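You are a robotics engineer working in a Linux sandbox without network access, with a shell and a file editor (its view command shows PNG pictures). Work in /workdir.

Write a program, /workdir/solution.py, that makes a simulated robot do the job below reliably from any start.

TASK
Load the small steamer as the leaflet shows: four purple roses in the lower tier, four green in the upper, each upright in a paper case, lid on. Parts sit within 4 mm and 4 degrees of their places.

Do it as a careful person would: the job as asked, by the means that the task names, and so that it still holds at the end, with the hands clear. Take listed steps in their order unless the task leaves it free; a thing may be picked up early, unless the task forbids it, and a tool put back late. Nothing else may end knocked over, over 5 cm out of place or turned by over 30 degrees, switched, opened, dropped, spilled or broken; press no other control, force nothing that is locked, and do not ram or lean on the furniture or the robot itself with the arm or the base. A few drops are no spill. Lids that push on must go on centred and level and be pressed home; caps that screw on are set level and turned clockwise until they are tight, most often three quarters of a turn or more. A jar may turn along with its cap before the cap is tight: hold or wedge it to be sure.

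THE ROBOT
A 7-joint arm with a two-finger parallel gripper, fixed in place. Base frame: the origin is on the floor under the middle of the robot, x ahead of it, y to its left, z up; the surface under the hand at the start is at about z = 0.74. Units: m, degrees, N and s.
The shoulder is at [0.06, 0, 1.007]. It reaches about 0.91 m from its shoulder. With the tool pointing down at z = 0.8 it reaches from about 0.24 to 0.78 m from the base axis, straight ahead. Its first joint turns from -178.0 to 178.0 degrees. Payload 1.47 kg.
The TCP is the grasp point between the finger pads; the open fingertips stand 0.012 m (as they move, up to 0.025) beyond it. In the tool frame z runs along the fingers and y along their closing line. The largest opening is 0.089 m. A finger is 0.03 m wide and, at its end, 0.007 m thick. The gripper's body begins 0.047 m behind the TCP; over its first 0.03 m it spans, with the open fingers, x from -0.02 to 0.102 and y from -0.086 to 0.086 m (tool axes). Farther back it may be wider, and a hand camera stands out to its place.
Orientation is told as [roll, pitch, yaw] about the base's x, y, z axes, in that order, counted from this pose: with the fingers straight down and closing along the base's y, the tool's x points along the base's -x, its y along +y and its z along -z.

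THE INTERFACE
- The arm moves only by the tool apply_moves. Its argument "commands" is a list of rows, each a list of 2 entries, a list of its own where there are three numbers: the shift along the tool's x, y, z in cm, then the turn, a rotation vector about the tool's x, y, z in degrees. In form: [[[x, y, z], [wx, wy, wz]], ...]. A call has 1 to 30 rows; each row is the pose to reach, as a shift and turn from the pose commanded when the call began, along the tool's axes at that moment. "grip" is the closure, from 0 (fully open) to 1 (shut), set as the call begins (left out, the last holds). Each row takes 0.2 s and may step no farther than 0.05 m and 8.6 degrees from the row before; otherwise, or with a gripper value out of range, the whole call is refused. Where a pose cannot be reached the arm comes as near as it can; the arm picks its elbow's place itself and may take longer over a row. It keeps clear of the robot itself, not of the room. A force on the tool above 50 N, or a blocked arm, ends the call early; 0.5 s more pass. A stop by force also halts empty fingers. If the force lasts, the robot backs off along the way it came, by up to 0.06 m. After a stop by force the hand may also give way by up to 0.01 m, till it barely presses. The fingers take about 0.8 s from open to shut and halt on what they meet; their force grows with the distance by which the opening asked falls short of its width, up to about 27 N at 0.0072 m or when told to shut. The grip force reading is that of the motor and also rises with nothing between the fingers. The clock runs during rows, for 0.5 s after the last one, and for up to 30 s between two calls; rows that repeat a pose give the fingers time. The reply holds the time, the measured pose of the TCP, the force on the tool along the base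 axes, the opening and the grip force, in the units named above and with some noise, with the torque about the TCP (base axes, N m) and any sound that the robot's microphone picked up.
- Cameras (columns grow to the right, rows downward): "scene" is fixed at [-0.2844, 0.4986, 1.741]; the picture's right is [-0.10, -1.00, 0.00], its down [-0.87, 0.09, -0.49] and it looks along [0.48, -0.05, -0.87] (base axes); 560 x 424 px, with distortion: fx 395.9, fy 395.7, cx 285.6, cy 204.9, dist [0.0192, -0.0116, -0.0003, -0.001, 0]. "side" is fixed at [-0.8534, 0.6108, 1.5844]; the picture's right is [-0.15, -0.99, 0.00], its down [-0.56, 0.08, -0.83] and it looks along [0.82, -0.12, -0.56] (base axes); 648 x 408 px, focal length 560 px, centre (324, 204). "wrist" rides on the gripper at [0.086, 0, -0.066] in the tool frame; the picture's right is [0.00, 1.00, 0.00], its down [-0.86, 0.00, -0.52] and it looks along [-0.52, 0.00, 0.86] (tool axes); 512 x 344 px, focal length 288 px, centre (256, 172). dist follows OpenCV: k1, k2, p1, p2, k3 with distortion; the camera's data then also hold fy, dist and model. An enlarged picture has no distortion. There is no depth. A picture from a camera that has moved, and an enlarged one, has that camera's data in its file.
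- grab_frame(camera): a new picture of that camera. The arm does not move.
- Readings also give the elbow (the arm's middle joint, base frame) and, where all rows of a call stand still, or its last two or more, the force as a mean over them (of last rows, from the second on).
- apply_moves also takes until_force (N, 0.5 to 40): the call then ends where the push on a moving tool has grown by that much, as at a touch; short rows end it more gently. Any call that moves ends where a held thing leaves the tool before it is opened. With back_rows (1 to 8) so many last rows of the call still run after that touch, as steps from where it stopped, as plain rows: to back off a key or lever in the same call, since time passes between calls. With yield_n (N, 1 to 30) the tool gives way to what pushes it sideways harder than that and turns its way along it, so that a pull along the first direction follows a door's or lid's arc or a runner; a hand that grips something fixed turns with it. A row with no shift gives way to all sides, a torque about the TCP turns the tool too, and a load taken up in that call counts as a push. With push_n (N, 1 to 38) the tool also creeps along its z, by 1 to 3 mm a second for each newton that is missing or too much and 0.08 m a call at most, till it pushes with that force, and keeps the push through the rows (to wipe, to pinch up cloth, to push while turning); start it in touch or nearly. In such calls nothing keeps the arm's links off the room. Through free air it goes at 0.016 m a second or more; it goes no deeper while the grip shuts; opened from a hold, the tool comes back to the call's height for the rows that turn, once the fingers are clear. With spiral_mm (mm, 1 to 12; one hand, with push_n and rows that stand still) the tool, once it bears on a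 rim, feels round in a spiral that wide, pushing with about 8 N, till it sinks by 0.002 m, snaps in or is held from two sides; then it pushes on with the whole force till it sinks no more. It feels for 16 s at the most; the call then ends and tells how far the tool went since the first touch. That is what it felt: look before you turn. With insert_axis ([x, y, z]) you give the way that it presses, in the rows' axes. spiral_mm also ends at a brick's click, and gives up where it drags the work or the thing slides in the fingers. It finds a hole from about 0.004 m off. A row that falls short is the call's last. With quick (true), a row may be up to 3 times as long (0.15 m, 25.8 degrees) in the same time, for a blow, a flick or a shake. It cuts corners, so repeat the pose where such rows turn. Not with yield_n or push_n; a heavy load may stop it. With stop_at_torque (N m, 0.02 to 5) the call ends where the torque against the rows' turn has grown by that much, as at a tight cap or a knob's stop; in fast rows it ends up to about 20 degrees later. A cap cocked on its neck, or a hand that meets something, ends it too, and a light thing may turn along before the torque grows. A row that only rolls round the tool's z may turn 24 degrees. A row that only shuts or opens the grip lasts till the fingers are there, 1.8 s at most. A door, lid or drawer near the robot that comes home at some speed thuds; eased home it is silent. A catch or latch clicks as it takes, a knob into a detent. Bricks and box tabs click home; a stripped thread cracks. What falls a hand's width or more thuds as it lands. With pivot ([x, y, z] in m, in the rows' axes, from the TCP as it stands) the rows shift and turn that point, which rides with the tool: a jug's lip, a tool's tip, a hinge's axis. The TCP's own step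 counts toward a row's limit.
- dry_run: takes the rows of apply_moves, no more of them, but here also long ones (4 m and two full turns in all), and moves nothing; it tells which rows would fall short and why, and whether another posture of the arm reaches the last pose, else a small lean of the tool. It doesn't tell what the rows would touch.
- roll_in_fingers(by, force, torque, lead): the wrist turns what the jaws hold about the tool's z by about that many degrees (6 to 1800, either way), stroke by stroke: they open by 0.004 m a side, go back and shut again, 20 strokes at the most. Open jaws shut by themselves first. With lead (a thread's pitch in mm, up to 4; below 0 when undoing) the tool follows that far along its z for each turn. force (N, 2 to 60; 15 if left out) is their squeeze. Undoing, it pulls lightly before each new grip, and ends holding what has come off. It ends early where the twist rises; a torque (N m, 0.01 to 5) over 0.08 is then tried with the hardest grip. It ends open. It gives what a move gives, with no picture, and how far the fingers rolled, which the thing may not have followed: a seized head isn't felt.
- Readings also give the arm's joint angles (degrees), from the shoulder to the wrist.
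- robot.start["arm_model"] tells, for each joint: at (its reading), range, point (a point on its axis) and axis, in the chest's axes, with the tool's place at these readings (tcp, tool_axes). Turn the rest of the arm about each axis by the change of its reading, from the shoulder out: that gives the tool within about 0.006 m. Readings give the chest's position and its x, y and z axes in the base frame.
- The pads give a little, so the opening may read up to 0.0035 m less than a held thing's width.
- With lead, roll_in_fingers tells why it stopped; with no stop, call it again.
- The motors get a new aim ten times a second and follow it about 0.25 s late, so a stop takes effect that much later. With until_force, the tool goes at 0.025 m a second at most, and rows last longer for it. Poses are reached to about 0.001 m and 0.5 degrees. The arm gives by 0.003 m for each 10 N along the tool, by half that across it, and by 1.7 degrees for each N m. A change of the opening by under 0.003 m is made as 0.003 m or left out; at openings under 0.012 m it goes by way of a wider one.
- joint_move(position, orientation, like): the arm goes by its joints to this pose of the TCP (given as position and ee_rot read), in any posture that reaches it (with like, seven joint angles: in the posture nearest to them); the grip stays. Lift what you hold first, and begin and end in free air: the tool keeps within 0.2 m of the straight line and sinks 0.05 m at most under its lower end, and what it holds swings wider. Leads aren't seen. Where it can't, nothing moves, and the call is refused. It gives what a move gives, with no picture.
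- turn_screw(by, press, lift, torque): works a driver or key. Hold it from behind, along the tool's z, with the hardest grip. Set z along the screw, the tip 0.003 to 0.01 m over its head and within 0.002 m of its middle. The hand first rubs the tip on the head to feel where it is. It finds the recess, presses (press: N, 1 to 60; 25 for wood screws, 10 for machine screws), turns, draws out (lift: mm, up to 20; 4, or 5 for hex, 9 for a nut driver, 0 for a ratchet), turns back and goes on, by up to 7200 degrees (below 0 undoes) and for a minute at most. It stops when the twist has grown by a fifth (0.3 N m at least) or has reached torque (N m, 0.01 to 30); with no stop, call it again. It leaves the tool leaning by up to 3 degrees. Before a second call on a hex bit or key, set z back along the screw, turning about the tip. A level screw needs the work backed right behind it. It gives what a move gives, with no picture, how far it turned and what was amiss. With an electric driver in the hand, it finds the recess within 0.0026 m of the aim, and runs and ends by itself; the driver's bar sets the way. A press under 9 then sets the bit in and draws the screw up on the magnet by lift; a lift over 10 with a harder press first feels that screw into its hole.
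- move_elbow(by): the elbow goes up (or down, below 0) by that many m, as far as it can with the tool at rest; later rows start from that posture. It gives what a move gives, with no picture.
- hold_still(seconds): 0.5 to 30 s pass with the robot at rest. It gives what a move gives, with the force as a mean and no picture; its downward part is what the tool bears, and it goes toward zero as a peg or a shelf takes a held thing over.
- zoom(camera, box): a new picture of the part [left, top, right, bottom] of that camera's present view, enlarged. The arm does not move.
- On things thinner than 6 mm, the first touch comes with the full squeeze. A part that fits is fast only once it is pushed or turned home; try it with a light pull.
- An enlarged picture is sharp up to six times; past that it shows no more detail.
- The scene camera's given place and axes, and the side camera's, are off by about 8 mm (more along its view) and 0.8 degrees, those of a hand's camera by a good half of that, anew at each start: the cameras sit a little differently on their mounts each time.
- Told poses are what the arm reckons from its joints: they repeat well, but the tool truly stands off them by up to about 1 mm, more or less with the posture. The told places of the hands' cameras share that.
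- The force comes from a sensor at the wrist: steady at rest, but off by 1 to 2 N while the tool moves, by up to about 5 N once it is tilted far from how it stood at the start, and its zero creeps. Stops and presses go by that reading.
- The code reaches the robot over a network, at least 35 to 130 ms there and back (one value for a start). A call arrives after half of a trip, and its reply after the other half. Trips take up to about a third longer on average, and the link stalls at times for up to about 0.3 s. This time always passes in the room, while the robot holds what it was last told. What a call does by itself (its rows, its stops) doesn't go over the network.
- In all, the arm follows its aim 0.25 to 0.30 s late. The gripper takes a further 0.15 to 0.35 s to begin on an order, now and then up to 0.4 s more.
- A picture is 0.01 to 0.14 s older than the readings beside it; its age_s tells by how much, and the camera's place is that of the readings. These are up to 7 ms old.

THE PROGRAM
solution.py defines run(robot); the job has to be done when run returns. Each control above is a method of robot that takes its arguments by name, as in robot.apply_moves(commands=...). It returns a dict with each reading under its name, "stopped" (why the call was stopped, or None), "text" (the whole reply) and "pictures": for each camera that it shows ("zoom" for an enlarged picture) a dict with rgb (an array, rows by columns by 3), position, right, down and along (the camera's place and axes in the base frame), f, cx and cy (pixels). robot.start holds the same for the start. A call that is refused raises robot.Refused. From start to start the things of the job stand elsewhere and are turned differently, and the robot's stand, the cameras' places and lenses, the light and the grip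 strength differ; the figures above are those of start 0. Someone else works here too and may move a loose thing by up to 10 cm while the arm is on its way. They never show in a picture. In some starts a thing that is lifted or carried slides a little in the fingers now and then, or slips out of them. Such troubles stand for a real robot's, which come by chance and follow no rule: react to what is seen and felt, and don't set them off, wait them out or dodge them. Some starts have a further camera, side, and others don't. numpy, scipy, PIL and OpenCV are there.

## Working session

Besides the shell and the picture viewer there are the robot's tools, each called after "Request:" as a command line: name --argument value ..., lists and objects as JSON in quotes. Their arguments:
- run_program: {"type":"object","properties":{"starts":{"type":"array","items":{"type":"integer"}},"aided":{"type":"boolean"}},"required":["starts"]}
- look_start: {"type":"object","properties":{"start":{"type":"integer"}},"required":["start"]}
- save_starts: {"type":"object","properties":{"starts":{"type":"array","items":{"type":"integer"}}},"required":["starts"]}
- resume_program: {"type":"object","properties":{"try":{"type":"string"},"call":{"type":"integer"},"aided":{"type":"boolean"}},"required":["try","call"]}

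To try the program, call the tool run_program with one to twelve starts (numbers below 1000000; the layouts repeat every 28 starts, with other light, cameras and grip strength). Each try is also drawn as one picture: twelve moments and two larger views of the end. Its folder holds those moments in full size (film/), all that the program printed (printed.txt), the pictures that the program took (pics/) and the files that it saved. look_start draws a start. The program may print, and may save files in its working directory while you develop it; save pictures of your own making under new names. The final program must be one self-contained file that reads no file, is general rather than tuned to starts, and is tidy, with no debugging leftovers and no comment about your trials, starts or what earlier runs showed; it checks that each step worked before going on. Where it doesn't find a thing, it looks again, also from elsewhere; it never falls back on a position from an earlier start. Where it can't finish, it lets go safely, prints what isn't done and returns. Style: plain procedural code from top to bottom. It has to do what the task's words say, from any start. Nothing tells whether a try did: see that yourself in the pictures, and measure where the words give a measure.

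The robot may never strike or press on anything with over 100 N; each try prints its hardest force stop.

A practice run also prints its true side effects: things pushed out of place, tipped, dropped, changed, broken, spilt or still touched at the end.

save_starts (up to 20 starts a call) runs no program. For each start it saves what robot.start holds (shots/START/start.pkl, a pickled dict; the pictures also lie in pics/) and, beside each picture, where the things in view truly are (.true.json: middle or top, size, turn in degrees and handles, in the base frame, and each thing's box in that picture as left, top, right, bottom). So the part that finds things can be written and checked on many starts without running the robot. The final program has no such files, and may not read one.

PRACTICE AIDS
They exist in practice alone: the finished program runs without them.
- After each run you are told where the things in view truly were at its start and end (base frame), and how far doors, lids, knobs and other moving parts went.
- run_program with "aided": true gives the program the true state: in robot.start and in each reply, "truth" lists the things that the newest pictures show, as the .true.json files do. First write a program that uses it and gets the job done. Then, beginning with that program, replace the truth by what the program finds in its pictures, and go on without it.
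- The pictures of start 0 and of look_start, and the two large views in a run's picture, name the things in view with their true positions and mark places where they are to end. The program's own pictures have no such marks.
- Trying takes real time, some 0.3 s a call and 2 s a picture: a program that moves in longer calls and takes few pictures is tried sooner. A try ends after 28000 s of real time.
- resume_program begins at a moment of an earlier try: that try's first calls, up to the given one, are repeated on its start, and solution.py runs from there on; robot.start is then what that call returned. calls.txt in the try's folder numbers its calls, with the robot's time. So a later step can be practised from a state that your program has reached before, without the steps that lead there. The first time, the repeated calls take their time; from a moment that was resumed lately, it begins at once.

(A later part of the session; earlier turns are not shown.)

Request:
run_program --starts '[66,74,76,77,78,79,80,81,82,83,84,85]' --aided true

```text
start 66: the program ran to its end; ended at 1286 s after 612 calls; force stops 0; side effects: none; picture: runs/041_start66/film.png
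truly, at the start (base frame, m): small steamer pan middle [0.615, 0.021, 0.77], turned -87.0 degrees; small steamer tier middle [0.667, 0.389, 0.776], turned -98.0 degrees; paper case middle [0.315, 0.28, 0.748], turned -88.0 degrees; purple dough rose middle [0.378, -0.29, 0.758], turned -162.0 degrees; paper case middle [0.41, 0.186, 0.748], turned 99.0 degrees; purple dough rose middle [0.604, -0.487, 0.758], turned 167.0 degrees; paper case middle [0.5, 0.344, 0.748], turned 66.0 degrees; purple dough rose middle [0.332, -0.412, 0.758], turned 52.0 degrees; paper case middle [0.5, 0.588, 0.748], turned -55.0 degrees; purple dough rose middle [0.515, -0.39, 0.758], turned -25.0 degrees; small steamer tier middle [0.66, -0.245, 0.776], turned -90.0 degrees; paper case middle [0.628, 0.202, 0.748], turned -107.0 degrees; green dough rose middle [0.509, -0.476, 0.758], turned 79.0 degrees; paper case middle [0.509, 0.426, 0.748], turned 5.0 degrees; green dough rose middle [0.479, -0.199, 0.758], turned -127.0 degrees; paper case middle [0.402, 0.357, 0.748], turned 108.0 degrees
truly, at the end (base frame, m): small steamer pan middle [0.615, 0.021, 0.77], turned -87.0 degrees; small steamer tier middle [0.616, 0.02, 0.886], turned 94.0 degrees; paper case middle [0.573, 0.056, 0.873], turned 87.0 degrees; purple dough rose middle [0.573, 0.058, 0.825], turned -112.0 degrees; paper case middle [0.577, -0.023, 0.873], turned 19.0 degrees; purple dough rose middle [0.656, -0.015, 0.825], turned 164.0 degrees; paper case middle [0.656, -0.017, 0.873], turned 36.0 degrees; purple dough rose middle [0.579, -0.023, 0.825], turned 39.0 degrees; paper case middle [0.658, -0.017, 0.812], turned -145.0 degrees; purple dough rose middle [0.652, 0.062, 0.825], turned 63.0 degrees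; small steamer tier middle [0.615, 0.02, 0.825], turned -86.0 degrees; paper case middle [0.574, 0.056, 0.812], turned 84.0 degrees; green dough rose middle [0.658, -0.016, 0.886], turned 83.0 degrees; paper case middle [0.651, 0.064, 0.812], turned 12.0 degrees; green dough rose middle [0.578, -0.022, 0.886], turned -173.0 degrees; paper case middle [0.651, 0.063, 0.873], turned 176.0 degrees
[30] Setback: the pictures of the tier do not agree
[194] Setback: the tier is not in the hand
[565] Setback: the purple rose has slid in the fingers
[1286] The steamer is loaded.
[1286] end; real 1804 views 142

start 74: the program ran to its end; ended at 1039 s after 509 calls; force stops 0; side effects: none; picture: runs/041_start74/film.png
truly, at the start (base frame, m): small steamer pan middle [0.533, 0.433, 0.77], turned 47.0 degrees; small steamer tier middle [0.295, 0.698, 0.776], turned -43.0 degrees; paper case middle [0.348, 0.515, 0.748], turned 120.0 degrees; purple dough rose middle [0.431, 0.163, 0.758], turned 128.0 degrees; paper case middle [0.264, 0.473, 0.748], turned -13.0 degrees; purple dough rose middle [0.543, 0.169, 0.758], turned -138.0 degrees; paper case middle [0.185, 0.552, 0.748], turned -14.0 degrees; purple dough rose middle [0.648, 0.1, 0.758], turned -131.0 degrees; paper case middle [0.096, 0.688, 0.748], turned -24.0 degrees; purple dough rose middle [0.804, 0.102, 0.758], turned 177.0 degrees; small steamer tier middle [0.68, 0.248, 0.776], turned -45.0 degrees; paper case middle [0.207, 0.353, 0.748], turned -148.0 degrees; green dough rose middle [0.515, 0.074, 0.758], turned 58.0 degrees; paper case middle [0.159, 0.461, 0.748], turned -39.0 degrees; green dough rose middle [0.629, -0.085, 0.758], turned 2.0 degrees; paper case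 middle [0.048, 0.526, 0.748], turned -26.0 degrees
truly, at the end (base frame, m): small steamer pan middle [0.534, 0.433, 0.77], turned 47.0 degrees; small steamer tier middle [0.534, 0.432, 0.886], turned -132.0 degrees; paper case middle [0.535, 0.378, 0.812], turned -27.0 degrees; purple dough rose middle [0.478, 0.431, 0.825], turned -168.0 degrees; paper case middle [0.53, 0.488, 0.873], turned 75.0 degrees; purple dough rose middle [0.535, 0.376, 0.825], turned -69.0 degrees; paper case middle [0.477, 0.43, 0.812], turned 142.0 degrees; purple dough rose middle [0.531, 0.49, 0.825], turned -42.0 degrees; paper case middle [0.589, 0.436, 0.812], turned -83.0 degrees; purple dough rose middle [0.589, 0.436, 0.825], turned 169.0 degrees; small steamer tier middle [0.534, 0.433, 0.825], turned 48.0 degrees; paper case middle [0.478, 0.43, 0.873], turned -108.0 degrees; green dough rose middle [0.478, 0.43, 0.886], turned 93.0 degrees; paper case middle [0.535, 0.377, 0.873], turned -130.0 degrees; green dough rose middle [0.53, 0.488, 0.886], turned 107.0 degrees; paper case middle [0.59, 0.435, 0.873], turned -55.0 degrees
[1039] The steamer is loaded.
[1039] end; real 1500 views 109

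start 76: the program ran to its end; ended at 1214 s after 601 calls; force stops 0; side effects: none; picture: runs/041_start76/film.png
truly, at the start (base frame, m): small steamer pan middle [0.65, 0.057, 0.77], turned -91.0 degrees; small steamer tier middle [0.626, 0.364, 0.776], turned 4.0 degrees; paper case middle [0.445, 0.22, 0.748], turned -106.0 degrees; purple dough rose middle [0.423, -0.089, 0.758], turned 44.0 degrees; paper case middle [0.453, 0.312, 0.748], turned -73.0 degrees; purple dough rose middle [0.484, -0.206, 0.758], turned -27.0 degrees; paper case middle [0.453, 0.399, 0.748], turned -56.0 degrees; purple dough rose middle [0.394, -0.233, 0.758], turned 117.0 degrees; paper case middle [0.489, 0.558, 0.748], turned -125.0 degrees; purple dough rose middle [0.408, -0.344, 0.758], turned -82.0 degrees; small steamer tier middle [0.62, -0.223, 0.776], turned -94.0 degrees; paper case middle [0.355, 0.228, 0.748], turned -88.0 degrees; green dough rose middle [0.339, -0.068, 0.758], turned 130.0 degrees; paper case middle [0.366, 0.312, 0.748], turned -73.0 degrees; green dough rose middle [0.326, -0.159, 0.758], turned -14.0 degrees; paper case middle [0.358, 0.403, 0.748], turned -64.0 degrees
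truly, at the end (base frame, m): small steamer pan middle [0.65, 0.057, 0.77], turned -91.0 degrees; small steamer tier middle [0.651, 0.057, 0.886], turned 90.0 degrees; paper case middle [0.69, 0.018, 0.873], turned -113.0 degrees; purple dough rose middle [0.61, 0.018, 0.825], turned 60.0 degrees; paper case middle [0.69, 0.097, 0.873], turned 0.0 degrees; purple dough rose middle [0.69, 0.016, 0.825], turned 11.0 degrees; paper case middle [0.61, 0.097, 0.812], turned 119.0 degrees; purple dough rose middle [0.612, 0.097, 0.825], turned 157.0 degrees; paper case middle [0.689, 0.097, 0.812], turned -135.0 degrees; purple dough rose middle [0.69, 0.096, 0.825], turned 58.0 degrees; small steamer tier middle [0.65, 0.057, 0.825], turned 90.0 degrees; paper case middle [0.61, 0.018, 0.873], turned -175.0 degrees; green dough rose middle [0.61, 0.016, 0.886], turned -128.0 degrees; paper case middle [0.611, 0.097, 0.873], turned -55.0 degrees; green dough rose middle [0.61, 0.096, 0.886], turned -66.0 degrees; paper case middle [0.611, 0.018, 0.812], turned 41.0 degrees
[152] Setback: the tier has moved
[564] Setback: the purple rose is not in the hand
[1081] Setback: the green rose is not in the hand
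[1214] The steamer is loaded.
[1214] end; real 1761 views 138

start 77: the program ran to its end; ended at 999 s after 494 calls; force stops 0; side effects: none; picture: runs/041_start77/film.png
truly, at the start (base frame, m): small steamer pan middle [0.459, 0.436, 0.77], turned 147.0 degrees; small steamer tier middle [0.197, 0.71, 0.776], turned 155.0 degrees; paper case middle [0.257, 0.397, 0.748], turned -71.0 degrees; purple dough rose middle [0.445, 0.106, 0.758], turned 22.0 degrees; paper case middle [0.011, 0.643, 0.748], turned -113.0 degrees; purple dough rose middle [0.536, 0.197, 0.758], turned 134.0 degrees; paper case middle [0.293, 0.532, 0.748], turned 166.0 degrees; purple dough rose middle [0.614, 0.338, 0.758], turned -5.0 degrees; paper case middle [0.085, 0.578, 0.748], turned 37.0 degrees; purple dough rose middle [0.58, 0.025, 0.758], turned 51.0 degrees; small steamer tier middle [0.751, 0.2, 0.776], turned -130.0 degrees; paper case middle [0.156, 0.37, 0.748], turned 73.0 degrees; green dough rose middle [0.552, 0.278, 0.758], turned -148.0 degrees; paper case middle [0.171, 0.48, 0.748], turned 142.0 degrees; green dough rose middle [0.466, 0.012, 0.758], turned -152.0 degrees; paper case middle [-0.016, 0.501, 0.748], turned 68.0 degrees
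truly, at the end (base frame, m): small steamer pan middle [0.459, 0.436, 0.77], turned 147.0 degrees; small steamer tier middle [0.46, 0.437, 0.886], turned -34.0 degrees; paper case middle [0.472, 0.381, 0.873], turned -127.0 degrees; purple dough rose middle [0.403, 0.425, 0.825], turned 59.0 degrees; paper case middle [0.514, 0.448, 0.812], turned -157.0 degrees; purple dough rose middle [0.471, 0.381, 0.825], turned 115.0 degrees; paper case middle [0.404, 0.424, 0.812], turned -42.0 degrees; purple dough rose middle [0.514, 0.449, 0.825], turned -83.0 degrees; paper case middle [0.47, 0.382, 0.812], turned -84.0 degrees; purple dough rose middle [0.446, 0.492, 0.825], turned -163.0 degrees; small steamer tier middle [0.46, 0.437, 0.825], turned 147.0 degrees; paper case middle [0.405, 0.425, 0.873], turned -91.0 degrees; green dough rose middle [0.472, 0.38, 0.886], turned -155.0 degrees; paper case middle [0.447, 0.492, 0.873], turned 100.0 degrees; green dough rose middle [0.404, 0.426, 0.886], turned -103.0 degrees; paper case middle [0.515, 0.448, 0.873], turned 44.0 degrees
[999] The steamer is loaded.
[999] end; real 1529 views 107

start 78: the program ran to its end; ended at 1023 s after 494 calls; force stops 0; side effects: none; picture: runs/041_start78/film.png
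truly, at the start (base frame, m): small steamer pan middle [0.628, -0.071, 0.77], turned 173.0 degrees; small steamer tier middle [0.609, 0.323, 0.776], turned -82.0 degrees; paper case middle [0.46, 0.11, 0.748], turned -105.0 degrees; purple dough rose middle [0.484, -0.213, 0.758], turned -100.0 degrees; paper case middle [0.405, 0.458, 0.748], turned -36.0 degrees; purple dough rose middle [0.474, -0.325, 0.758], turned -16.0 degrees; paper case middle [0.545, 0.079, 0.748], turned -8.0 degrees; purple dough rose middle [0.54, -0.623, 0.758], turned 89.0 degrees; paper case middle [0.437, 0.323, 0.748], turned -2.0 degrees; purple dough rose middle [0.422, -0.494, 0.758], turned -14.0 degrees; small steamer tier middle [0.639, -0.328, 0.776], turned -77.0 degrees; paper case middle [0.348, 0.051, 0.748], turned -92.0 degrees; green dough rose middle [0.387, -0.236, 0.758], turned 81.0 degrees; paper case middle [0.362, 0.158, 0.748], turned -91.0 degrees; green dough rose middle [0.321, -0.326, 0.758], turned 68.0 degrees; paper case middle [0.464, 0.249, 0.748], turned -179.0 degrees
truly, at the end (base frame, m): small steamer pan middle [0.628, -0.071, 0.77], turned 172.0 degrees; small steamer tier middle [0.629, -0.071, 0.825], turned 172.0 degrees; paper case middle [0.663, -0.117, 0.873], turned -95.0 degrees; purple dough rose middle [0.583, -0.106, 0.825], turned -28.0 degrees; paper case middle [0.674, -0.038, 0.812], turned 2.0 degrees; purple dough rose middle [0.593, -0.026, 0.825], turned -14.0 degrees; paper case middle [0.584, -0.105, 0.812], turned -132.0 degrees; purple dough rose middle [0.674, -0.038, 0.825], turned -168.0 degrees; paper case middle [0.664, -0.116, 0.812], turned -30.0 degrees; purple dough rose middle [0.663, -0.117, 0.825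], turned -11.0 degrees; small steamer tier middle [0.63, -0.072, 0.886], turned -8.0 degrees; paper case middle [0.585, -0.106, 0.873], turned -163.0 degrees; green dough rose middle [0.585, -0.106, 0.886], turned 177.0 degrees; paper case middle [0.595, -0.027, 0.873], turned -75.0 degrees; green dough rose middle [0.595, -0.027, 0.886], turned 117.0 degrees; paper case middle [0.596, -0.027, 0.812], turned -11.0 degrees
[1023] The steamer is loaded.
[1023] end; real 1493 views 113

start 79: the program ran to its end; ended at 931 s after 451 calls; force stops 0; side effects: none; picture: runs/041_start79/film.png
truly, at the start (base frame, m): small steamer pan middle [0.66, 0.065, 0.77], turned -93.0 degrees; small steamer tier middle [0.631, 0.324, 0.776], turned 92.0 degrees; paper case middle [0.476, 0.236, 0.748], turned -85.0 degrees; purple dough rose middle [0.4, -0.124, 0.758], turned -9.0 degrees; paper case middle [0.35, 0.304, 0.748], turned -106.0 degrees; purple dough rose middle [0.361, -0.222, 0.758], turned -95.0 degrees; paper case middle [0.674, 0.498, 0.748], turned 130.0 degrees; purple dough rose middle [0.601, -0.49, 0.758], turned -11.0 degrees; paper case middle [0.447, 0.362, 0.748], turned -161.0 degrees; purple dough rose middle [0.489, -0.172, 0.758], turned -1.0 degrees; small steamer tier middle [0.633, -0.189, 0.776], turned -87.0 degrees; paper case middle [0.357, 0.216, 0.748], turned -147.0 degrees; green dough rose middle [0.494, -0.308, 0.758], turned -65.0 degrees; paper case middle [0.429, 0.476, 0.748], turned -18.0 degrees; green dough rose middle [0.633, -0.407, 0.758], turned 35.0 degrees; paper case middle [0.329, 0.413, 0.748], turned -147.0 degrees
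truly, at the end (base frame, m): small steamer pan middle [0.66, 0.065, 0.77], turned -93.0 degrees; small steamer tier middle [0.661, 0.066, 0.886], turned 87.0 degrees; paper case middle [0.699, 0.025, 0.873], turned 128.0 degrees; purple dough rose middle [0.62, 0.027, 0.825], turned 15.0 degrees; paper case middle [0.623, 0.107, 0.873], turned 57.0 degrees; purple dough rose middle [0.623, 0.107, 0.825], turned 37.0 degrees; paper case middle [0.702, 0.104, 0.812], turned 108.0 degrees; purple dough rose middle [0.702, 0.103, 0.825], turned 56.0 degrees; paper case middle [0.62, 0.027, 0.812], turned 75.0 degrees; purple dough rose middle [0.699, 0.024, 0.825], turned -88.0 degrees; small steamer tier middle [0.661, 0.065, 0.825], turned 87.0 degrees; paper case middle [0.619, 0.028, 0.873], turned 124.0 degrees; green dough rose middle [0.624, 0.107, 0.886], turned -55.0 degrees; paper case middle [0.699, 0.024, 0.812], turned -81.0 degrees; green dough rose middle [0.703, 0.103, 0.886], turned 113.0 degrees; paper case middle [0.702, 0.103, 0.873], turned -99.0 degrees
[931] The steamer is loaded.
[931] end; real 1362 views 100

start 80: the program ran to its end; ended at 1150 s after 552 calls; force stops 0; side effects: none; picture: runs/041_start80/film.png
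truly, at the start (base frame, m): small steamer pan middle [0.433, 0.519, 0.77], turned -47.0 degrees; small steamer tier middle [0.145, 0.81, 0.776], turned -61.0 degrees; paper case middle [0.328, 0.725, 0.748], turned 122.0 degrees; purple dough rose middle [0.415, 0.282, 0.758], turned -158.0 degrees; paper case middle [0.056, 0.499, 0.748], turned 98.0 degrees; purple dough rose middle [0.51, 0.244, 0.758], turned 114.0 degrees; paper case middle [0.089, 0.623, 0.748], turned 23.0 degrees; purple dough rose middle [0.737, 0.066, 0.758], turned -45.0 degrees; paper case middle [0.225, 0.551, 0.748], turned -137.0 degrees; purple dough rose middle [0.695, 0.126, 0.758], turned 100.0 degrees; small steamer tier middle [0.639, 0.335, 0.776], turned -52.0 degrees; paper case middle [0.124, 0.441, 0.748], turned -42.0 degrees; green dough rose middle [0.567, 0.128, 0.758], turned 130.0 degrees; paper case middle [-0.069, 0.609, 0.748], turned 5.0 degrees; green dough rose middle [0.414, 0.183, 0.758], turned -68.0 degrees; paper case middle [-0.006, 0.557, 0.748], turned 131.0 degrees
truly, at the end (base frame, m): small steamer pan middle [0.433, 0.519, 0.77], turned -47.0 degrees; small steamer tier middle [0.434, 0.52, 0.886], turned -46.0 degrees; paper case middle [0.435, 0.576, 0.812], turned 139.0 degrees; purple dough rose middle [0.432, 0.464, 0.825], turned -101.0 degrees; paper case middle [0.378, 0.52, 0.873], turned 126.0 degrees; purple dough rose middle [0.377, 0.522, 0.825], turned -47.0 degrees; paper case middle [0.379, 0.522, 0.812], turned 143.0 degrees; purple dough rose middle [0.435, 0.575, 0.825], turned 69.0 degrees; paper case middle [0.435, 0.576, 0.873], turned -130.0 degrees; purple dough rose middle [0.49, 0.519, 0.825], turned 92.0 degrees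; small steamer tier middle [0.433, 0.52, 0.825], turned -47.0 degrees; paper case middle [0.431, 0.464, 0.873], turned 72.0 degrees; green dough rose middle [0.491, 0.518, 0.886], turned 72.0 degrees; paper case middle [0.431, 0.464, 0.812], turned 140.0 degrees; green dough rose middle [0.433, 0.463, 0.886], turned -44.0 degrees; paper case middle [0.49, 0.518, 0.873], turned -17.0 degrees
[649] Setback: the paper case has moved
[1150] The steamer is loaded.
[1150] end; real 1672 views 120

start 81: the program ran to its end; ended at 1174 s after 545 calls; force stops 0; side effects: none; picture: runs/041_start81/film.png
truly, at the start (base frame, m): small steamer pan middle [0.553, 0.408, 0.77], turned -47.0 degrees; small steamer tier middle [0.323, 0.63, 0.776], turned -37.0 degrees; paper case middle [0.315, 0.401, 0.748], turned -64.0 degrees; purple dough rose middle [0.596, 0.209, 0.758], turned 42.0 degrees; paper case middle [0.254, 0.49, 0.748], turned -34.0 degrees; purple dough rose middle [0.517, 0.179, 0.758], turned 33.0 degrees; paper case middle [0.197, 0.549, 0.748], turned 36.0 degrees; purple dough rose middle [0.69, 0.149, 0.758], turned 98.0 degrees; paper case middle [0.132, 0.746, 0.748], turned 44.0 degrees; purple dough rose middle [0.74, -0.112, 0.758], turned 20.0 degrees; small steamer tier middle [0.876, 0.175, 0.776], turned 135.0 degrees; paper case middle [0.24, 0.341, 0.748], turned 130.0 degrees; green dough rose middle [0.699, 0.311, 0.758], turned 115.0 degrees; paper case middle [0.198, 0.421, 0.748], turned -57.0 degrees; green dough rose middle [0.453, 0.121, 0.758], turned 119.0 degrees; paper case middle [0.123, 0.471, 0.748], turned -6.0 degrees
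truly, at the end (base frame, m): small steamer pan middle [0.553, 0.408, 0.77], turned -47.0 degrees; small steamer tier middle [0.553, 0.408, 0.825], turned -47.0 degrees; paper case middle [0.553, 0.464, 0.873], turned 30.0 degrees; purple dough rose middle [0.551, 0.352, 0.825], turned -88.0 degrees; paper case middle [0.497, 0.41, 0.812], turned 127.0 degrees; purple dough rose middle [0.497, 0.409, 0.825], turned 57.0 degrees; paper case middle [0.552, 0.352, 0.812], turned -102.0 degrees; purple dough rose middle [0.555, 0.464, 0.825], turned 154.0 degrees; paper case middle [0.609, 0.406, 0.812], turned -38.0 degrees; purple dough rose middle [0.61, 0.406, 0.825], turned 29.0 degrees; small steamer tier middle [0.553, 0.409, 0.886], turned 133.0 degrees; paper case middle [0.496, 0.409, 0.873], turned -33.0 degrees; green dough rose middle [0.555, 0.464, 0.886], turned 107.0 degrees; paper case middle [0.551, 0.352, 0.873], turned 68.0 degrees; green dough rose middle [0.497, 0.41, 0.886], turned -140.0 degrees; paper case middle [0.609, 0.406, 0.873], turned -28.0 degrees
[251] Setback: the paper case is not in the hand
[1030] Setback: the green rose is not in the hand
[1174] The steamer is loaded.
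[1174] end; real 1775 views 120

start 82: the program ran to its end; ended at 1118 s after 537 calls; force stops 0; side effects: none; picture: runs/041_start82/film.png
truly, at the start (base frame, m): small steamer pan middle [0.551, 0.456, 0.77], turned -41.0 degrees; small steamer tier middle [0.366, 0.703, 0.776], turned -46.0 degrees; paper case middle [0.352, 0.44, 0.748], turned -41.0 degrees; purple dough rose middle [0.673, -0.044, 0.758], turned 125.0 degrees; paper case middle [0.319, 0.537, 0.748], turned -4.0 degrees; purple dough rose middle [0.625, 0.091, 0.758], turned -9.0 degrees; paper case middle [0.236, 0.593, 0.748], turned -2.0 degrees; purple dough rose middle [0.705, 0.041, 0.758], turned -157.0 degrees; paper case middle [0.163, 0.656, 0.748], turned -44.0 degrees; purple dough rose middle [0.84, 0.024, 0.758], turned -137.0 degrees; small steamer tier middle [0.737, 0.251, 0.776], turned -37.0 degrees; paper case middle [0.247, 0.479, 0.748], turned -46.0 degrees; green dough rose middle [0.484, 0.153, 0.758], turned -77.0 degrees; paper case middle [0.193, 0.411, 0.748], turned 27.0 degrees; green dough rose middle [0.795, -0.088, 0.758], turned 151.0 degrees; paper case middle [0.12, 0.513, 0.748], turned 144.0 degrees
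truly, at the end (base frame, m): small steamer pan middle [0.551, 0.456, 0.77], turned -41.0 degrees; small steamer tier middle [0.552, 0.457, 0.886], turned -40.0 degrees; paper case middle [0.606, 0.462, 0.873], turned -9.0 degrees; purple dough rose middle [0.555, 0.4, 0.825], turned 175.0 degrees; paper case middle [0.496, 0.453, 0.812], turned 150.0 degrees; purple dough rose middle [0.495, 0.451, 0.825], turned 42.0 degrees; paper case middle [0.546, 0.512, 0.812], turned 50.0 degrees; purple dough rose middle [0.548, 0.513, 0.825], turned -62.0 degrees; paper case middle [0.607, 0.462, 0.812], turned -85.0 degrees; purple dough rose middle [0.606, 0.46, 0.825], turned -131.0 degrees; small steamer tier middle [0.552, 0.457, 0.825], turned -40.0 degrees; paper case middle [0.556, 0.401, 0.873], turned -155.0 degrees; green dough rose middle [0.494, 0.452, 0.886], turned -32.0 degrees; paper case middle [0.495, 0.453, 0.873], turned -141.0 degrees; green dough rose middle [0.608, 0.462, 0.886], turned 163.0 degrees; paper case middle [0.546, 0.513, 0.873], turned 95.0 degrees
[814] Setback: the paper case is not in the hand
[1118] The steamer is loaded.
[1118] end; real 1665 views 112

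start 83: the program ran to its end; ended at 1149 s after 567 calls; force stops 0; side effects: none; picture: runs/041_start83/film.png
truly, at the start (base frame, m): small steamer pan middle [0.618, -0.103, 0.77], turned -5.0 degrees; small steamer tier middle [0.638, 0.146, 0.776], turned -105.0 degrees; paper case middle [0.408, 0.059, 0.748], turned -77.0 degrees; purple dough rose middle [0.45, -0.252, 0.758], turned 14.0 degrees; paper case middle [0.475, 0.188, 0.748], turned 81.0 degrees; purple dough rose middle [0.578, -0.535, 0.758], turned -67.0 degrees; paper case middle [0.597, 0.364, 0.748], turned 90.0 degrees; purple dough rose middle [0.466, -0.399, 0.758], turned -90.0 degrees; paper case middle [0.373, 0.479, 0.748], turned 114.0 degrees; purple dough rose middle [0.353, -0.403, 0.758], turned -110.0 degrees; small steamer tier middle [0.62, -0.337, 0.776], turned -88.0 degrees; paper case middle [0.325, 0.05, 0.748], turned -82.0 degrees; green dough rose middle [0.358, -0.248, 0.758], turned -41.0 degrees; paper case middle [0.344, 0.2, 0.748], turned -174.0 degrees; green dough rose middle [0.457, -0.328, 0.758], turned -154.0 degrees; paper case middle [0.507, 0.473, 0.748], turned 161.0 degrees
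truly, at the end (base frame, m): small steamer pan middle [0.618, -0.103, 0.77], turned -5.0 degrees; small steamer tier middle [0.619, -0.104, 0.825], turned 174.0 degrees; paper case middle [0.576, -0.139, 0.873], turned 48.0 degrees; purple dough rose middle [0.583, -0.061, 0.825], turned 110.0 degrees; paper case middle [0.654, -0.147, 0.873], turned 79.0 degrees; purple dough rose middle [0.653, -0.148, 0.825], turned -54.0 degrees; paper case middle [0.663, -0.068, 0.812], turned 103.0 degrees; purple dough rose middle [0.661, -0.069, 0.825], turned -4.0 degrees; paper case middle [0.583, -0.061, 0.812], turned -123.0 degrees; purple dough rose middle [0.576, -0.14, 0.825], turned 112.0 degrees; small steamer tier middle [0.619, -0.104, 0.886], turned -6.0 degrees; paper case middle [0.584, -0.06, 0.873], turned 123.0 degrees; green dough rose middle [0.582, -0.06, 0.886], turned 0.0 degrees; paper case middle [0.662, -0.067, 0.873], turned -83.0 degrees; green dough rose middle [0.574, -0.14, 0.886], turned -82.0 degrees; paper case middle [0.654, -0.148, 0.812], turned 31.0 degrees
[199] Setback: the paper case is not in the hand
[1149] The steamer is loaded.
[1149] end; real 1666 views 126

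start 84: the program ran to its end; ended at 1095 s after 530 calls; force stops 0; side effects: none; picture: runs/041_start84/film.png
truly, at the start (base frame, m): small steamer pan middle [0.443, 0.487, 0.77], turned -47.0 degrees; small steamer tier middle [0.266, 0.668, 0.776], turned -46.0 degrees; paper case middle [0.237, 0.494, 0.748], turned -39.0 degrees; purple dough rose middle [0.51, 0.216, 0.758], turned -8.0 degrees; paper case middle [0.17, 0.541, 0.748], turned -28.0 degrees; purple dough rose middle [0.714, 0.087, 0.758], turned 23.0 degrees; paper case middle [0.08, 0.644, 0.748], turned -166.0 degrees; purple dough rose middle [0.667, -0.064, 0.758], turned -56.0 degrees; paper case middle [-0.014, 0.777, 0.748], turned 145.0 degrees; purple dough rose middle [0.552, 0.125, 0.758], turned 76.0 degrees; small steamer tier middle [0.665, 0.267, 0.776], turned -41.0 degrees; paper case middle [0.138, 0.458, 0.748], turned -56.0 degrees; green dough rose middle [0.414, 0.225, 0.758], turned 73.0 degrees; paper case middle [0.107, 0.797, 0.748], turned -64.0 degrees; green dough rose middle [0.449, 0.112, 0.758], turned 57.0 degrees; paper case middle [0.032, 0.52, 0.748], turned -29.0 degrees
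truly, at the end (base frame, m): small steamer pan middle [0.443, 0.487, 0.77], turned -46.0 degrees; small steamer tier middle [0.444, 0.487, 0.886], turned -45.0 degrees; paper case middle [0.387, 0.487, 0.873], turned 113.0 degrees; purple dough rose middle [0.442, 0.429, 0.825], turned 40.0 degrees; paper case middle [0.444, 0.543, 0.873], turned -48.0 degrees; purple dough rose middle [0.445, 0.542, 0.825], turned 105.0 degrees; paper case middle [0.387, 0.488, 0.812], turned -60.0 degrees; purple dough rose middle [0.499, 0.485, 0.825], turned -45.0 degrees; paper case middle [0.444, 0.542, 0.812], turned 140.0 degrees; purple dough rose middle [0.387, 0.487, 0.825], turned -79.0 degrees; small steamer tier middle [0.444, 0.486, 0.825], turned -46.0 degrees; paper case middle [0.443, 0.431, 0.873], turned -155.0 degrees; green dough rose middle [0.387, 0.487, 0.886], turned 88.0 degrees; paper case middle [0.499, 0.487, 0.812], turned -112.0 degrees; green dough rose middle [0.443, 0.43, 0.886], turned 156.0 degrees; paper case middle [0.5, 0.487, 0.873], turned -67.0 degrees
[510] Setback: the purple rose is not in the hand
[1095] The steamer is loaded.
[1095] end; real 1671 views 113

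start 85: the program ran to its end; ended at 1212 s after 564 calls; force stops 0; side effects: none; picture: runs/041_start85/film.png
truly, at the start (base frame, m): small steamer pan middle [0.671, -0.03, 0.77], turned -84.0 degrees; small steamer tier middle [0.661, 0.239, 0.776], turned -89.0 degrees; paper case middle [0.5, 0.118, 0.748], turned -88.0 degrees; purple dough rose middle [0.603, -0.207, 0.758], turned 121.0 degrees; paper case middle [0.513, 0.2, 0.748], turned -79.0 degrees; purple dough rose middle [0.714, -0.202, 0.758], turned 116.0 degrees; paper case middle [0.487, 0.295, 0.748], turned -79.0 degrees; purple dough rose middle [0.552, -0.397, 0.758], turned -66.0 degrees; paper case middle [0.496, 0.526, 0.748], turned -140.0 degrees; purple dough rose middle [0.491, -0.186, 0.758], turned -10.0 degrees; small steamer tier middle [0.737, -0.447, 0.776], turned 85.0 degrees; paper case middle [0.39, 0.147, 0.748], turned -102.0 degrees; green dough rose middle [0.453, -0.275, 0.758], turned -142.0 degrees; paper case middle [0.683, 0.416, 0.748], turned -46.0 degrees; green dough rose middle [0.368, -0.224, 0.758], turned -134.0 degrees; paper case middle [0.398, 0.24, 0.748], turned -66.0 degrees
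truly, at the end (base frame, m): small steamer pan middle [0.671, -0.03, 0.77], turned -84.0 degrees; small steamer tier middle [0.671, -0.029, 0.825], turned 96.0 degrees; paper case middle [0.714, -0.064, 0.873], turned -73.0 degrees; purple dough rose middle [0.635, -0.073, 0.825], turned -10.0 degrees; paper case middle [0.628, 0.006, 0.873], turned 69.0 degrees; purple dough rose middle [0.715, -0.064, 0.825], turned 33.0 degrees; paper case middle [0.636, -0.072, 0.812], turned 179.0 degrees; purple dough rose middle [0.707, 0.014, 0.825], turned 46.0 degrees; paper case middle [0.707, 0.015, 0.812], turned -140.0 degrees; purple dough rose middle [0.627, 0.007, 0.825], turned -146.0 degrees; small steamer tier middle [0.671, -0.029, 0.886], turned 95.0 degrees; paper case middle [0.635, -0.072, 0.873], turned -165.0 degrees; green dough rose middle [0.635, -0.072, 0.886], turned -174.0 degrees; paper case middle [0.714, -0.065, 0.812], turned -120.0 degrees; green dough rose middle [0.629, 0.006, 0.886], turned -100.0 degrees; paper case middle [0.706, 0.015, 0.873], turned 25.0 degrees
[676] Setback: the paper case is not in the hand
[1144] Setback: the lid is not in the hand
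[1212] The steamer is loaded.
[1212] end; real 1741 views 128
```

```bash
cd /workdir && ls && wc -l src/*.py && python acc.py 'runs/041*' | tail -40
```

```text
L
__pycache__
acc.py
build.sh
crops.py
dev.py
e1.py
e2.py
e3.py
ed.py
exp.py
gapv.py
geo.py
geo2.py
geo3.py
grips.py
hm.py
hook.py
land.py
lay.py
leaf.py
lib0.py
m3.pk
mont.py
pics
pv.py
ra.py
rb.py
runs
seat.py
short.py
shots
show.py
sm.py
solution.py
src
src_025
src_029
src_038
start0
t1.py
t2.py
t3.py
t4.py
t5.py
t6.py
t7.py
t8.py
t9.py
tile.py
tri.py
v
x1.py
x2.py
x3.py
x4.py
x5.py
x6.py
  143 src/a_head.py
  219 src/b_see.py
  166 src/c_sq.py
  110 src/d_plan.py
  281 src/e_move.py
  515 src/f_job.py
 1434 total
041_start66 2.8 2.7 | 041_start74 2.3 2.4 | 041_start76 1.8 2.0 | 041_start77 2.5 2.3 | 041_start78 2.1 2.3 | 041_start79 1.9 2.3 | 041_start80 3.0 2.1 | 041_start81 1.2 2.3 | 041_start82 2.8 2.4 | 041_start83 1.9 2.2 | 041_start84 2.4 1.6 | 041_start85 1.6 1.8 1.8 | 
tier meas-truth xy yaw, pan meas-truth, tier-pan [ 0.75  0.15  0.08  0.72  0.14  0.58 -0.1 ] [0.6  0.61 0.4  0.52 0.59 0.64 0.73]
case 88 meas-truth, err xy, |tier|,|pan|,|measured|
 mean [ 0.74  0.09 -0.31  0.3   1.17  1.28  0.86] std [0.74 0.71 0.86 0.9  0.61 0.61 0.5 ] 
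 p90 [2.08 2.11 1.57] max [2.48 3.04 2.51]
rose 74 meas-truth, err xy, |tier|,|pan|,|measured|
 mean [ 1.03  0.14 -0.32 -0.02  1.08  1.19  1.03] std [0.76 0.68 0.88 0.82 0.62 0.57 0.49] 
 p90 [1.89 1.86 1.61] max [2.81 2.39 2.35]
```

```bash
cd /workdir && cat src/a_head.py src/b_see.py
```

```text
"""Load the small steamer: tier, cases, purple roses, tier, cases, green roses, lid.

Everything is found with the wrist camera. Poses are 4 x 4 matrices in the base frame; the pose of a
thing has its origin under its middle and, for the steamer's parts, its x along the handles' line.
"""
from functools import lru_cache
from itertools import product
from types import SimpleNamespace

import cv2
import numpy as np
from scipy.ndimage import map_coordinates, maximum_filter
from scipy.optimize import least_squares
from scipy.spatial.transform import Rotation

TABLE = 0.74
SHOULDER = np.array([0.06, 0.0, 1.007])
UP = np.array([0.0, 0.0, 1.0])
CIRCLE = np.array([[np.cos(angle), np.sin(angle), 0] for angle in np.radians(np.arange(0, 360, 20))])
FLIP = np.diag([1.0, -1, -1, 1])
REACH = 0.640
CAMERA_PLACE, CAMERA_AXIS = np.array([0.086, 0, -0.066]), np.array([-0.516, 0, 0.857])

# Sizes of the things, m.
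HEIGHT = {"pan": 0.060, "tier": 0.072, "lid": 0.071, "case": 0.017, "purple": 0.036, "green": 0.036}
WIDTH = {"case": 0.054, "purple": 0.042, "green": 0.042}
WALL_IN, WALL_OUT = 0.0825, 0.0857
NESTING = 0.0105
FLOOR, HOLE_LEVEL, CASE_FLOOR = 0.015, 0.013, 0.003
HOLES = np.array([[0.024 * i, 0.024 * j, HOLE_LEVEL] for i, j in product(range(-3, 4), repeat=2)])
SLOT = 0.0398
RIM_RADIUS, RIM_HEIGHT = 0.0267, 0.0145
ROSE_MIDDLE, ROSE_EYE = 0.015, 0.0335
ROSE_PARTS = ((0.0175, 0.0, 0.019), (0.012, 0.019, 0.029), (0.007, 0.029, 0.034))  # radius, bottom, top
KNOB = 0.064
SAG = 0.1  # how much lower a tier reaches when it hangs askew from the fingertips

# The least score at which a case's rim or a rose's spiral counts as seen.
MATCH = 0.33

# Openings of the fingers, m: going round a thing, holding it, and letting it go.
OPEN, SNUG = 0.089, 0.062
WIDE = {"case": 0.068, "purple": 0.054, "green": 0.054}
CLOSED = {"case": 0.0495, "purple": 0.0395, "green": 0.0395, "tier": 0.0, "lid": 0.0}
LOOSE = {"case": 0.059, "purple": 0.048, "green": 0.048, "tier": 0.04, "lid": 0.05}

COLOURS = ("purple", "green")
NAMES = {"pan": "pan", "tier": "tier", "lid": "lid", "case": "paper case", "purple": "purple rose", "green": "green rose"}
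ALL_THINGS = {"pan": 1, "tier": 2, "lid": 1, "case": 8, "purple": 4, "green": 4}

state = SimpleNamespace()


class Trouble(Exception):
    """A step did not go as planned."""


# ---------------------------------------------------------------- geometry

def pose(position, yaw=0.0):
    matrix = np.eye(4)
    cos, sin = np.cos(np.radians(yaw)), np.sin(np.radians(yaw))
    matrix[:2, :2] = [[cos, -sin], [sin, cos]]
    matrix[:3, 3] = position
    return matrix


def turn(degrees):
    """The pose that turns by a rotation vector."""
    matrix = np.eye(4)
    matrix[:3, :3] = Rotation.from_rotvec(degrees, degrees=True).as_matrix()
    return matrix


def shifted(matrix, by):
    return pose(by) @ matrix


def between(first, second):
    """The second pose as seen from the first."""
    return np.linalg.inv(first) @ second


def carry_points(matrix, points):
    return np.asarray(points) @ matrix[:3, :3].T + matrix[:3, 3]


def yaw_of(matrix):
    return np.degrees(np.arctan2(matrix[1, 0] - matrix[0, 1], matrix[0, 0] + matrix[1, 1]))


def apart(first, second):
    """The level distance between two poses."""
    return np.linalg.norm(first[:2, 3] - second[:2, 3])


def deviation(first, second):
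    """How far a corner of the steamer's parts moves, at the most, from one pose to the other."""
    corners = outline_of("tier")
    return np.linalg.norm(carry_points(first, corners) - carry_points(second, corners), axis=1).max()


def wrap(angle, period=360):
    return (angle + period / 2) % period - period / 2


def bearing(point):
    return np.degrees(np.arctan2(point[1], point[0] - SHOULDER[0]))


def radius(point):
    return np.linalg.norm(point[:2] - SHOULDER[:2])


def polar(angle, distance, z):
    angle = np.radians(angle)
    return np.array([SHOULDER[0] + distance * np.cos(angle), distance * np.sin(angle), z])


def hand_pose(position, heading, tilt=0.0):
    """The camera's side of the hand points along heading, and the fingers lean that way by tilt."""
    return pose(position, heading) @ turn([0, -tilt, 0]) @ FLIP


def fingertip(gap):
    """How far the fingertips stand beyond the TCP."""
    return np.sqrt(0.055 ** 2 - (gap / 2 - 0.009) ** 2) - 0.030


def finger_boxes(gap):
    """The fingers as boxes (x, y and z ranges) in the tool frame."""
    tip = fingertip(gap)
    parts = [(0.015, 0.007, 0, 0.012), (0.015, 0.013, 0.012, 0.042),
             (0.016, 0.018, 0.042, 0.07), (0.007, 0.032, 0.054, 0.08)]
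    return [((-half, half), (side * gap / 2, side * (gap / 2 + thick)), (tip - start, tip - end))
            for half, thick, start, end in parts for side in (1, -1)]


def outline_of(kind):
    """The corners of a thing's foot, in its own frame."""
    half = WIDTH.get(kind, 0.174) / 2
    return np.array(list(product((half, -half), (half, -half), [0])))


# ---------------------------------------------------------------- pictures

def make_view(picture, tool, gap):
    camera = pose(picture["position"])
    camera[:3, :3] = np.transpose([picture["right"], picture["down"], picture["along"]])
    colour = np.log(np.asarray(picture["rgb"], np.float32) + 8)
    view = {"camera": camera, "f": picture["f"], "centre": np.array([picture["cx"], picture["cy"]]) - 0.5,
            "colour": colour, "grey": colour.mean(2), "tool": tool}
    free = np.ones(colour.shape[:2], np.uint8)
    for box in finger_boxes(gap):
        corners = project(view, carry_points(tool, list(product(*box))))
        cv2.fillConvexPoly(free, cv2.convexHull(corners.astype(np.int32)), 0)
    view["free"] = cv2.erode(free, np.ones((9, 9), np.uint8)).astype(np.float32)
    return view


def eye(view):
    return (view["camera"] @ state.mount)[:3, 3]


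def project(view, points):
    local = carry_points(np.linalg.inv(view["camera"] @ state.mount), points)
    return view["centre"] + view["f"] * local[..., :2] / np.maximum(local[..., 2:], 1e-3)


def aim_point(view, z):
    """Where the camera's axis meets the level z."""
    camera = view["camera"] @ state.mount
    return camera[:3, 3] + camera[:3, 2] * (z - camera[2, 3]) / camera[2, 2]


def sample(image, pixels):
    return map_coordinates(image, [pixels[..., 1], pixels[..., 0]], order=1)


def flatten(view, image, plane, half, step):
    """The image as it would look on the xy plane of a pose, with that pose's origin in the middle."""
    count = round(half / step)
    local = between(view["camera"] @ state.mount, plane @ pose([-count * step, -count * step, 0]))
    lens = np.array([[view["f"], 0, view["centre"][0]], [0, view["f"], view["centre"][1]], [0, 0, 1]])
    mapping = lens @ (local[:3, [0, 1, 3]] * [step, step, 1])
    border = cv2.BORDER_CONSTANT if image is view["free"] else cv2.BORDER_REPLICATE
    return cv2.warpPerspective(image, mapping, (2 * count + 1,) * 2,
                               flags=cv2.INTER_LINEAR | cv2.WARP_INVERSE_MAP, borderMode=border)


def peaks(score, step, spacing, least, most):
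    """The best local maxima of a flattened score map, as (score, [x, y, 0]) about its middle."""
    size = round(spacing / step) | 1
    rows, columns = np.nonzero((score >= cv2.dilate(score, np.ones((size, size), np.uint8))) & (score > least))
    middle = len(score) // 2
    return [(score[rows[k], columns[k]], np.array([columns[k] - middle, rows[k] - middle, 0]) * step)
            for k in np.argsort(-score[rows, columns])[:most]]


def summit(score):
    """The place (column, row) of a map's highest inner point, to a fraction of a pixel, about its middle."""
    row, column = np.array(np.unravel_index(score[1:-1, 1:-1].argmax(), np.array(score.shape) - 2)) + 1
    place = []
    for index, (before, at, after) in ((column, score[row, column - 1:column + 2]),
                                       (row, score[row - 1:row + 2, column])):
        bend = max(2 * at - before - after, 1e-9)
        place.append(index + np.clip((after - before) / 2 / bend, -1, 1) - len(score) // 2)
    return np.array(place), score[row, column]


def strongest(found, spacing):
    """Of detections that lie closer together than spacing, keep the best."""
    kept = []
    for thing in sorted(found, key=lambda thing: -thing["score"]):
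        if all(apart(thing["pose"], other["pose"]) > spacing for other in kept):
            kept.append(thing)
    return kept


# ---------------------------------------------------------------- cases and roses

def offsets(half, step):
    """The points of a square patch about its middle, as complex numbers."""
    grid = np.arange(-round(half / step), round(half / step) + 1) * step
    return grid + 1j * grid[:, None]


def correlate(image, kernel):
    parts = (np.real, np.imag) if np.iscomplexobj(kernel) else (np.real,)
    return sum(cv2.matchTemplate(np.float32(part(image)), np.float32(part(kernel)), cv2.TM_CCORR) for part in parts)


def slope_of(grey):
    """The brightness gradient, as complex numbers."""
    return (cv2.Sobel(grey, -1, 1, 0) + 1j * cv2.Sobel(grey, -1, 0, 1)) / 8


def circle_map(view, plane, half, step, inner, outer):
    """How well the edges round each point of the plane run in circles, between two radii."""
    spot = offsets(outer, step)
    half += spot.real.max()
    slope = slope_of(cv2.GaussianBlur(flatten(view, view["grey"], plane, half, step), (0, 0), 0.8))
    doubled = slope ** 2 / (abs(slope) ** 2 + 0.02 ** 2) * flatten(view, view["free"], plane, half, step)
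    ring = (abs(spot) > inner) & (abs(spot) < outer)
    return correlate(doubled, ring * np.exp(2j * np.angle(spot)) / ring.sum())


def rim_map(view, plane, half, step):
    """How much of a thin, bright ring as large as a case's rim runs round each point of the plane."""
    spot = offsets(0.031, step)
    half += spot.real.max()
    pixel = max(0.00085, np.linalg.norm(eye(view) - plane[:3, 3]) / view["f"])
    grey = cv2.GaussianBlur(flatten(view, view["grey"], plane, half, step), (0, 0), 0.8)
    free = flatten(view, view["free"], plane, half, step)
    brush = cv2.getStructuringElement(cv2.MORPH_ELLIPSE, (round(4 * pixel / step) | 1,) * 2)
    lines = np.clip(cv2.morphologyEx(grey, cv2.MORPH_TOPHAT, brush) / 0.075, 0, 1) * free
    slope = slope_of(grey)
    slope *= free / np.hypot(abs(slope), 1.3e-5 / pixel)
    inner, ring, outer = (np.exp(-((abs(spot) - RIM_RADIUS - side * pixel) / 0.0008) ** 2) for side in (-1.3, 0, 1.3))
    score = correlate(lines, ring) + correlate(slope, (inner - outer) / 2 * np.exp(1j * np.angle(spot)))
    return score / 2 / np.maximum(correlate(free, ring), 0.6 * ring.sum())


def colour_map(view, kind, plane, half, step):
    """How much of a rose-sized patch round each point of the plane has the colour of that kind of rose."""
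    if kind not in view:
        red, green, blue = np.moveaxis(cv2.GaussianBlur(view["colour"], (0, 0), 0.7) - state.white, 2, 0)
        if kind == "purple":
            strength = np.minimum(blue - green - 0.15, 2 * (red - green)) / 0.2
        else:
            strength = np.minimum(green - blue - 0.35, 4 * (green - red)) / 0.4
        view[kind] = np.clip(strength, 0, 1) * view["free"]
    spot = offsets(0.024, step)
    half += spot.real.max()
    patch = np.maximum(0.024 ** 2 - abs(spot) ** 2, 0)
    image = flatten(view, view[kind], plane, half, step) * flatten(view, view["free"], plane, half, step)
    return correlate(image, patch / patch.sum())


def match_round(view, kind, guess, search):
    """The exact pose of an upright case (by its rim) or rose (by the eye of its spiral) near a guess."""
    step = 0.0005
    if kind == "case":
        scores = rim_map(view, guess @ pose(UP * RIM_HEIGHT), search, step)
    else:
        scores = circle_map(view, guess @ pose(UP * ROSE_EYE), search, step, 0.002, 0.009)
        scores *= colour_map(view, kind, guess @ pose(UP * ROSE_MIDDLE), search, step) > 0.5
    offset, score = summit(scores)
    return {"kind": kind, "pose": guess @ pose([*(offset * step), 0]), "score": score}


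def match_rose(view, kind, guess):
    """A rose near a guessed pose. One that has fallen over has a slope, and its x toward the bud."""
    upright = match_round(view, kind, guess, 0.008)
    if upright["score"] > MATCH:
        return upright
    step, plane, place = 0.001, guess @ pose(UP * 0.02), guess[:3, 3]
    patch = flatten(view, view[kind], plane, 0.04, step)
    fits = []
    for slope, yaw in [(180, bearing(place) + 180), *product((90, 112), range(0, 360, 10))]:
        lying = pose(place + UP * 0.019, yaw) @ turn([0, slope, 0]) @ pose(-UP * 0.018)
        drawing = np.zeros_like(view["free"])
        for size, *ends in ROSE_PARTS:
            corners = project(view, carry_points(lying, np.vstack([CIRCLE * size + UP * end for end in ends])))
            cv2.fillConvexPoly(drawing, cv2.convexHull(np.int32(corners * 16)), 1, shift=4)
        offset, score = summit(cv2.matchTemplate(patch, flatten(view, drawing, plane, 0.028, step), cv2.TM_CCOEFF_NORMED))
        fits.append({"kind": kind, "pose": pose(carry_points(guess, [*(offset * step), 0]), yaw), "score": score, "slope": slope})
    return max(fits, key=lambda fit: fit["score"])


def match_case(view, guess, search):
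    """Match a drawing of an empty case, as the camera would see it, near a guessed pose."""
    plane = guess @ pose(UP * RIM_HEIGHT)
    x, y, height = between(plane, pose(eye(view)))[:3, 3]
    step = max(0.0005, 0.7 * np.linalg.norm([x, y, height]) / view["f"])
    spot = offsets(0.04, step)
    scales = height / (height + np.linspace(0.0135, 0, 5))
    discs = [size * scale - abs(spot - (x + 1j * y) * (1 - scale))
             for scale, size in zip(scales, np.linspace(0.022, 0.026, 5))]
    outline = np.max(discs, 0)
    drawing = 1.2 * ((discs[0] > 0) & (discs[-1] > 0)) - (outline > 0)
    drawing[abs(discs[-1]) < 0.0008] = 0.6
    mask = (outline > -0.005) & (flatten(view, view["free"], plane, 0.04, step) > 0.99)
    if mask.sum() < 0.6 * (outline > -0.005).sum():
        return {"kind": "case", "pose": guess, "score": 0.0}
    scores = cv2.matchTemplate(flatten(view, view["grey"], plane, 0.04 + search, step),
                               cv2.GaussianBlur(drawing.astype(np.float32), (0, 0), 1.0),
                               cv2.TM_CCOEFF_NORMED, mask=mask.astype(np.float32))
    offset, score = summit(np.nan_to_num(scores, posinf=0, neginf=0))
    return {"kind": "case", "pose": guess @ pose([*(offset * step), 0]), "score": score}


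def find_round(view, kind):
    """All cases, or roses of one colour, on the table."""
    step, half, guesses = 0.002, 0.4, []
    level = RIM_HEIGHT if kind == "case" else ROSE_MIDDLE
    plane = pose(aim_point(view, TABLE + level))
    if kind == "case":
        for roundness, spot in peaks(circle_map(view, plane, half, step, 0.0195, 0.0285), step, 0.05, 0.3, 14):
            rough = match_case(view, match_case(view, plane @ pose(spot - UP * level), 0.015)["pose"], 0.005)
            if rough["score"] * roundness > 0.28:
                guesses.append(rough["pose"])
    else:
        for _, spot in peaks(colour_map(view, kind, plane, half, step), step, 0.05, 0.65, 14):
            guesses.append(plane @ pose(spot - UP * level))
    found = [match_rose(view, kind, guess) if kind in COLOURS and np.linalg.norm(eye(view) - guess[:3, 3]) < 0.45
             else match_round(view, kind, guess, 0.008) for guess in guesses]
    return strongest([thing for thing in found if thing["score"] > (0.85 if "slope" in thing else MATCH)], 0.03)


def find_inside(view, tier):
    """The cases and roses in a tier."""
    step, half, found = 0.0005, 0.064, []
    floor = tier @ pose(UP * FLOOR)
    for _, spot in peaks(rim_map(view, floor @ pose(UP * RIM_HEIGHT), half, step), step, 0.05, 0.35, 5):
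        found.append(match_round(view, "case", floor @ pose(spot), 0.003))
    floor = floor @ pose(UP * CASE_FLOOR)
    for kind in COLOURS:
        for _, spot in peaks(colour_map(view, kind, floor @ pose(UP * ROSE_MIDDLE), half, step), step, 0.05, 0.6, 5):
            found.append(match_rose(view, kind, floor @ pose(spot)))
    return found
```

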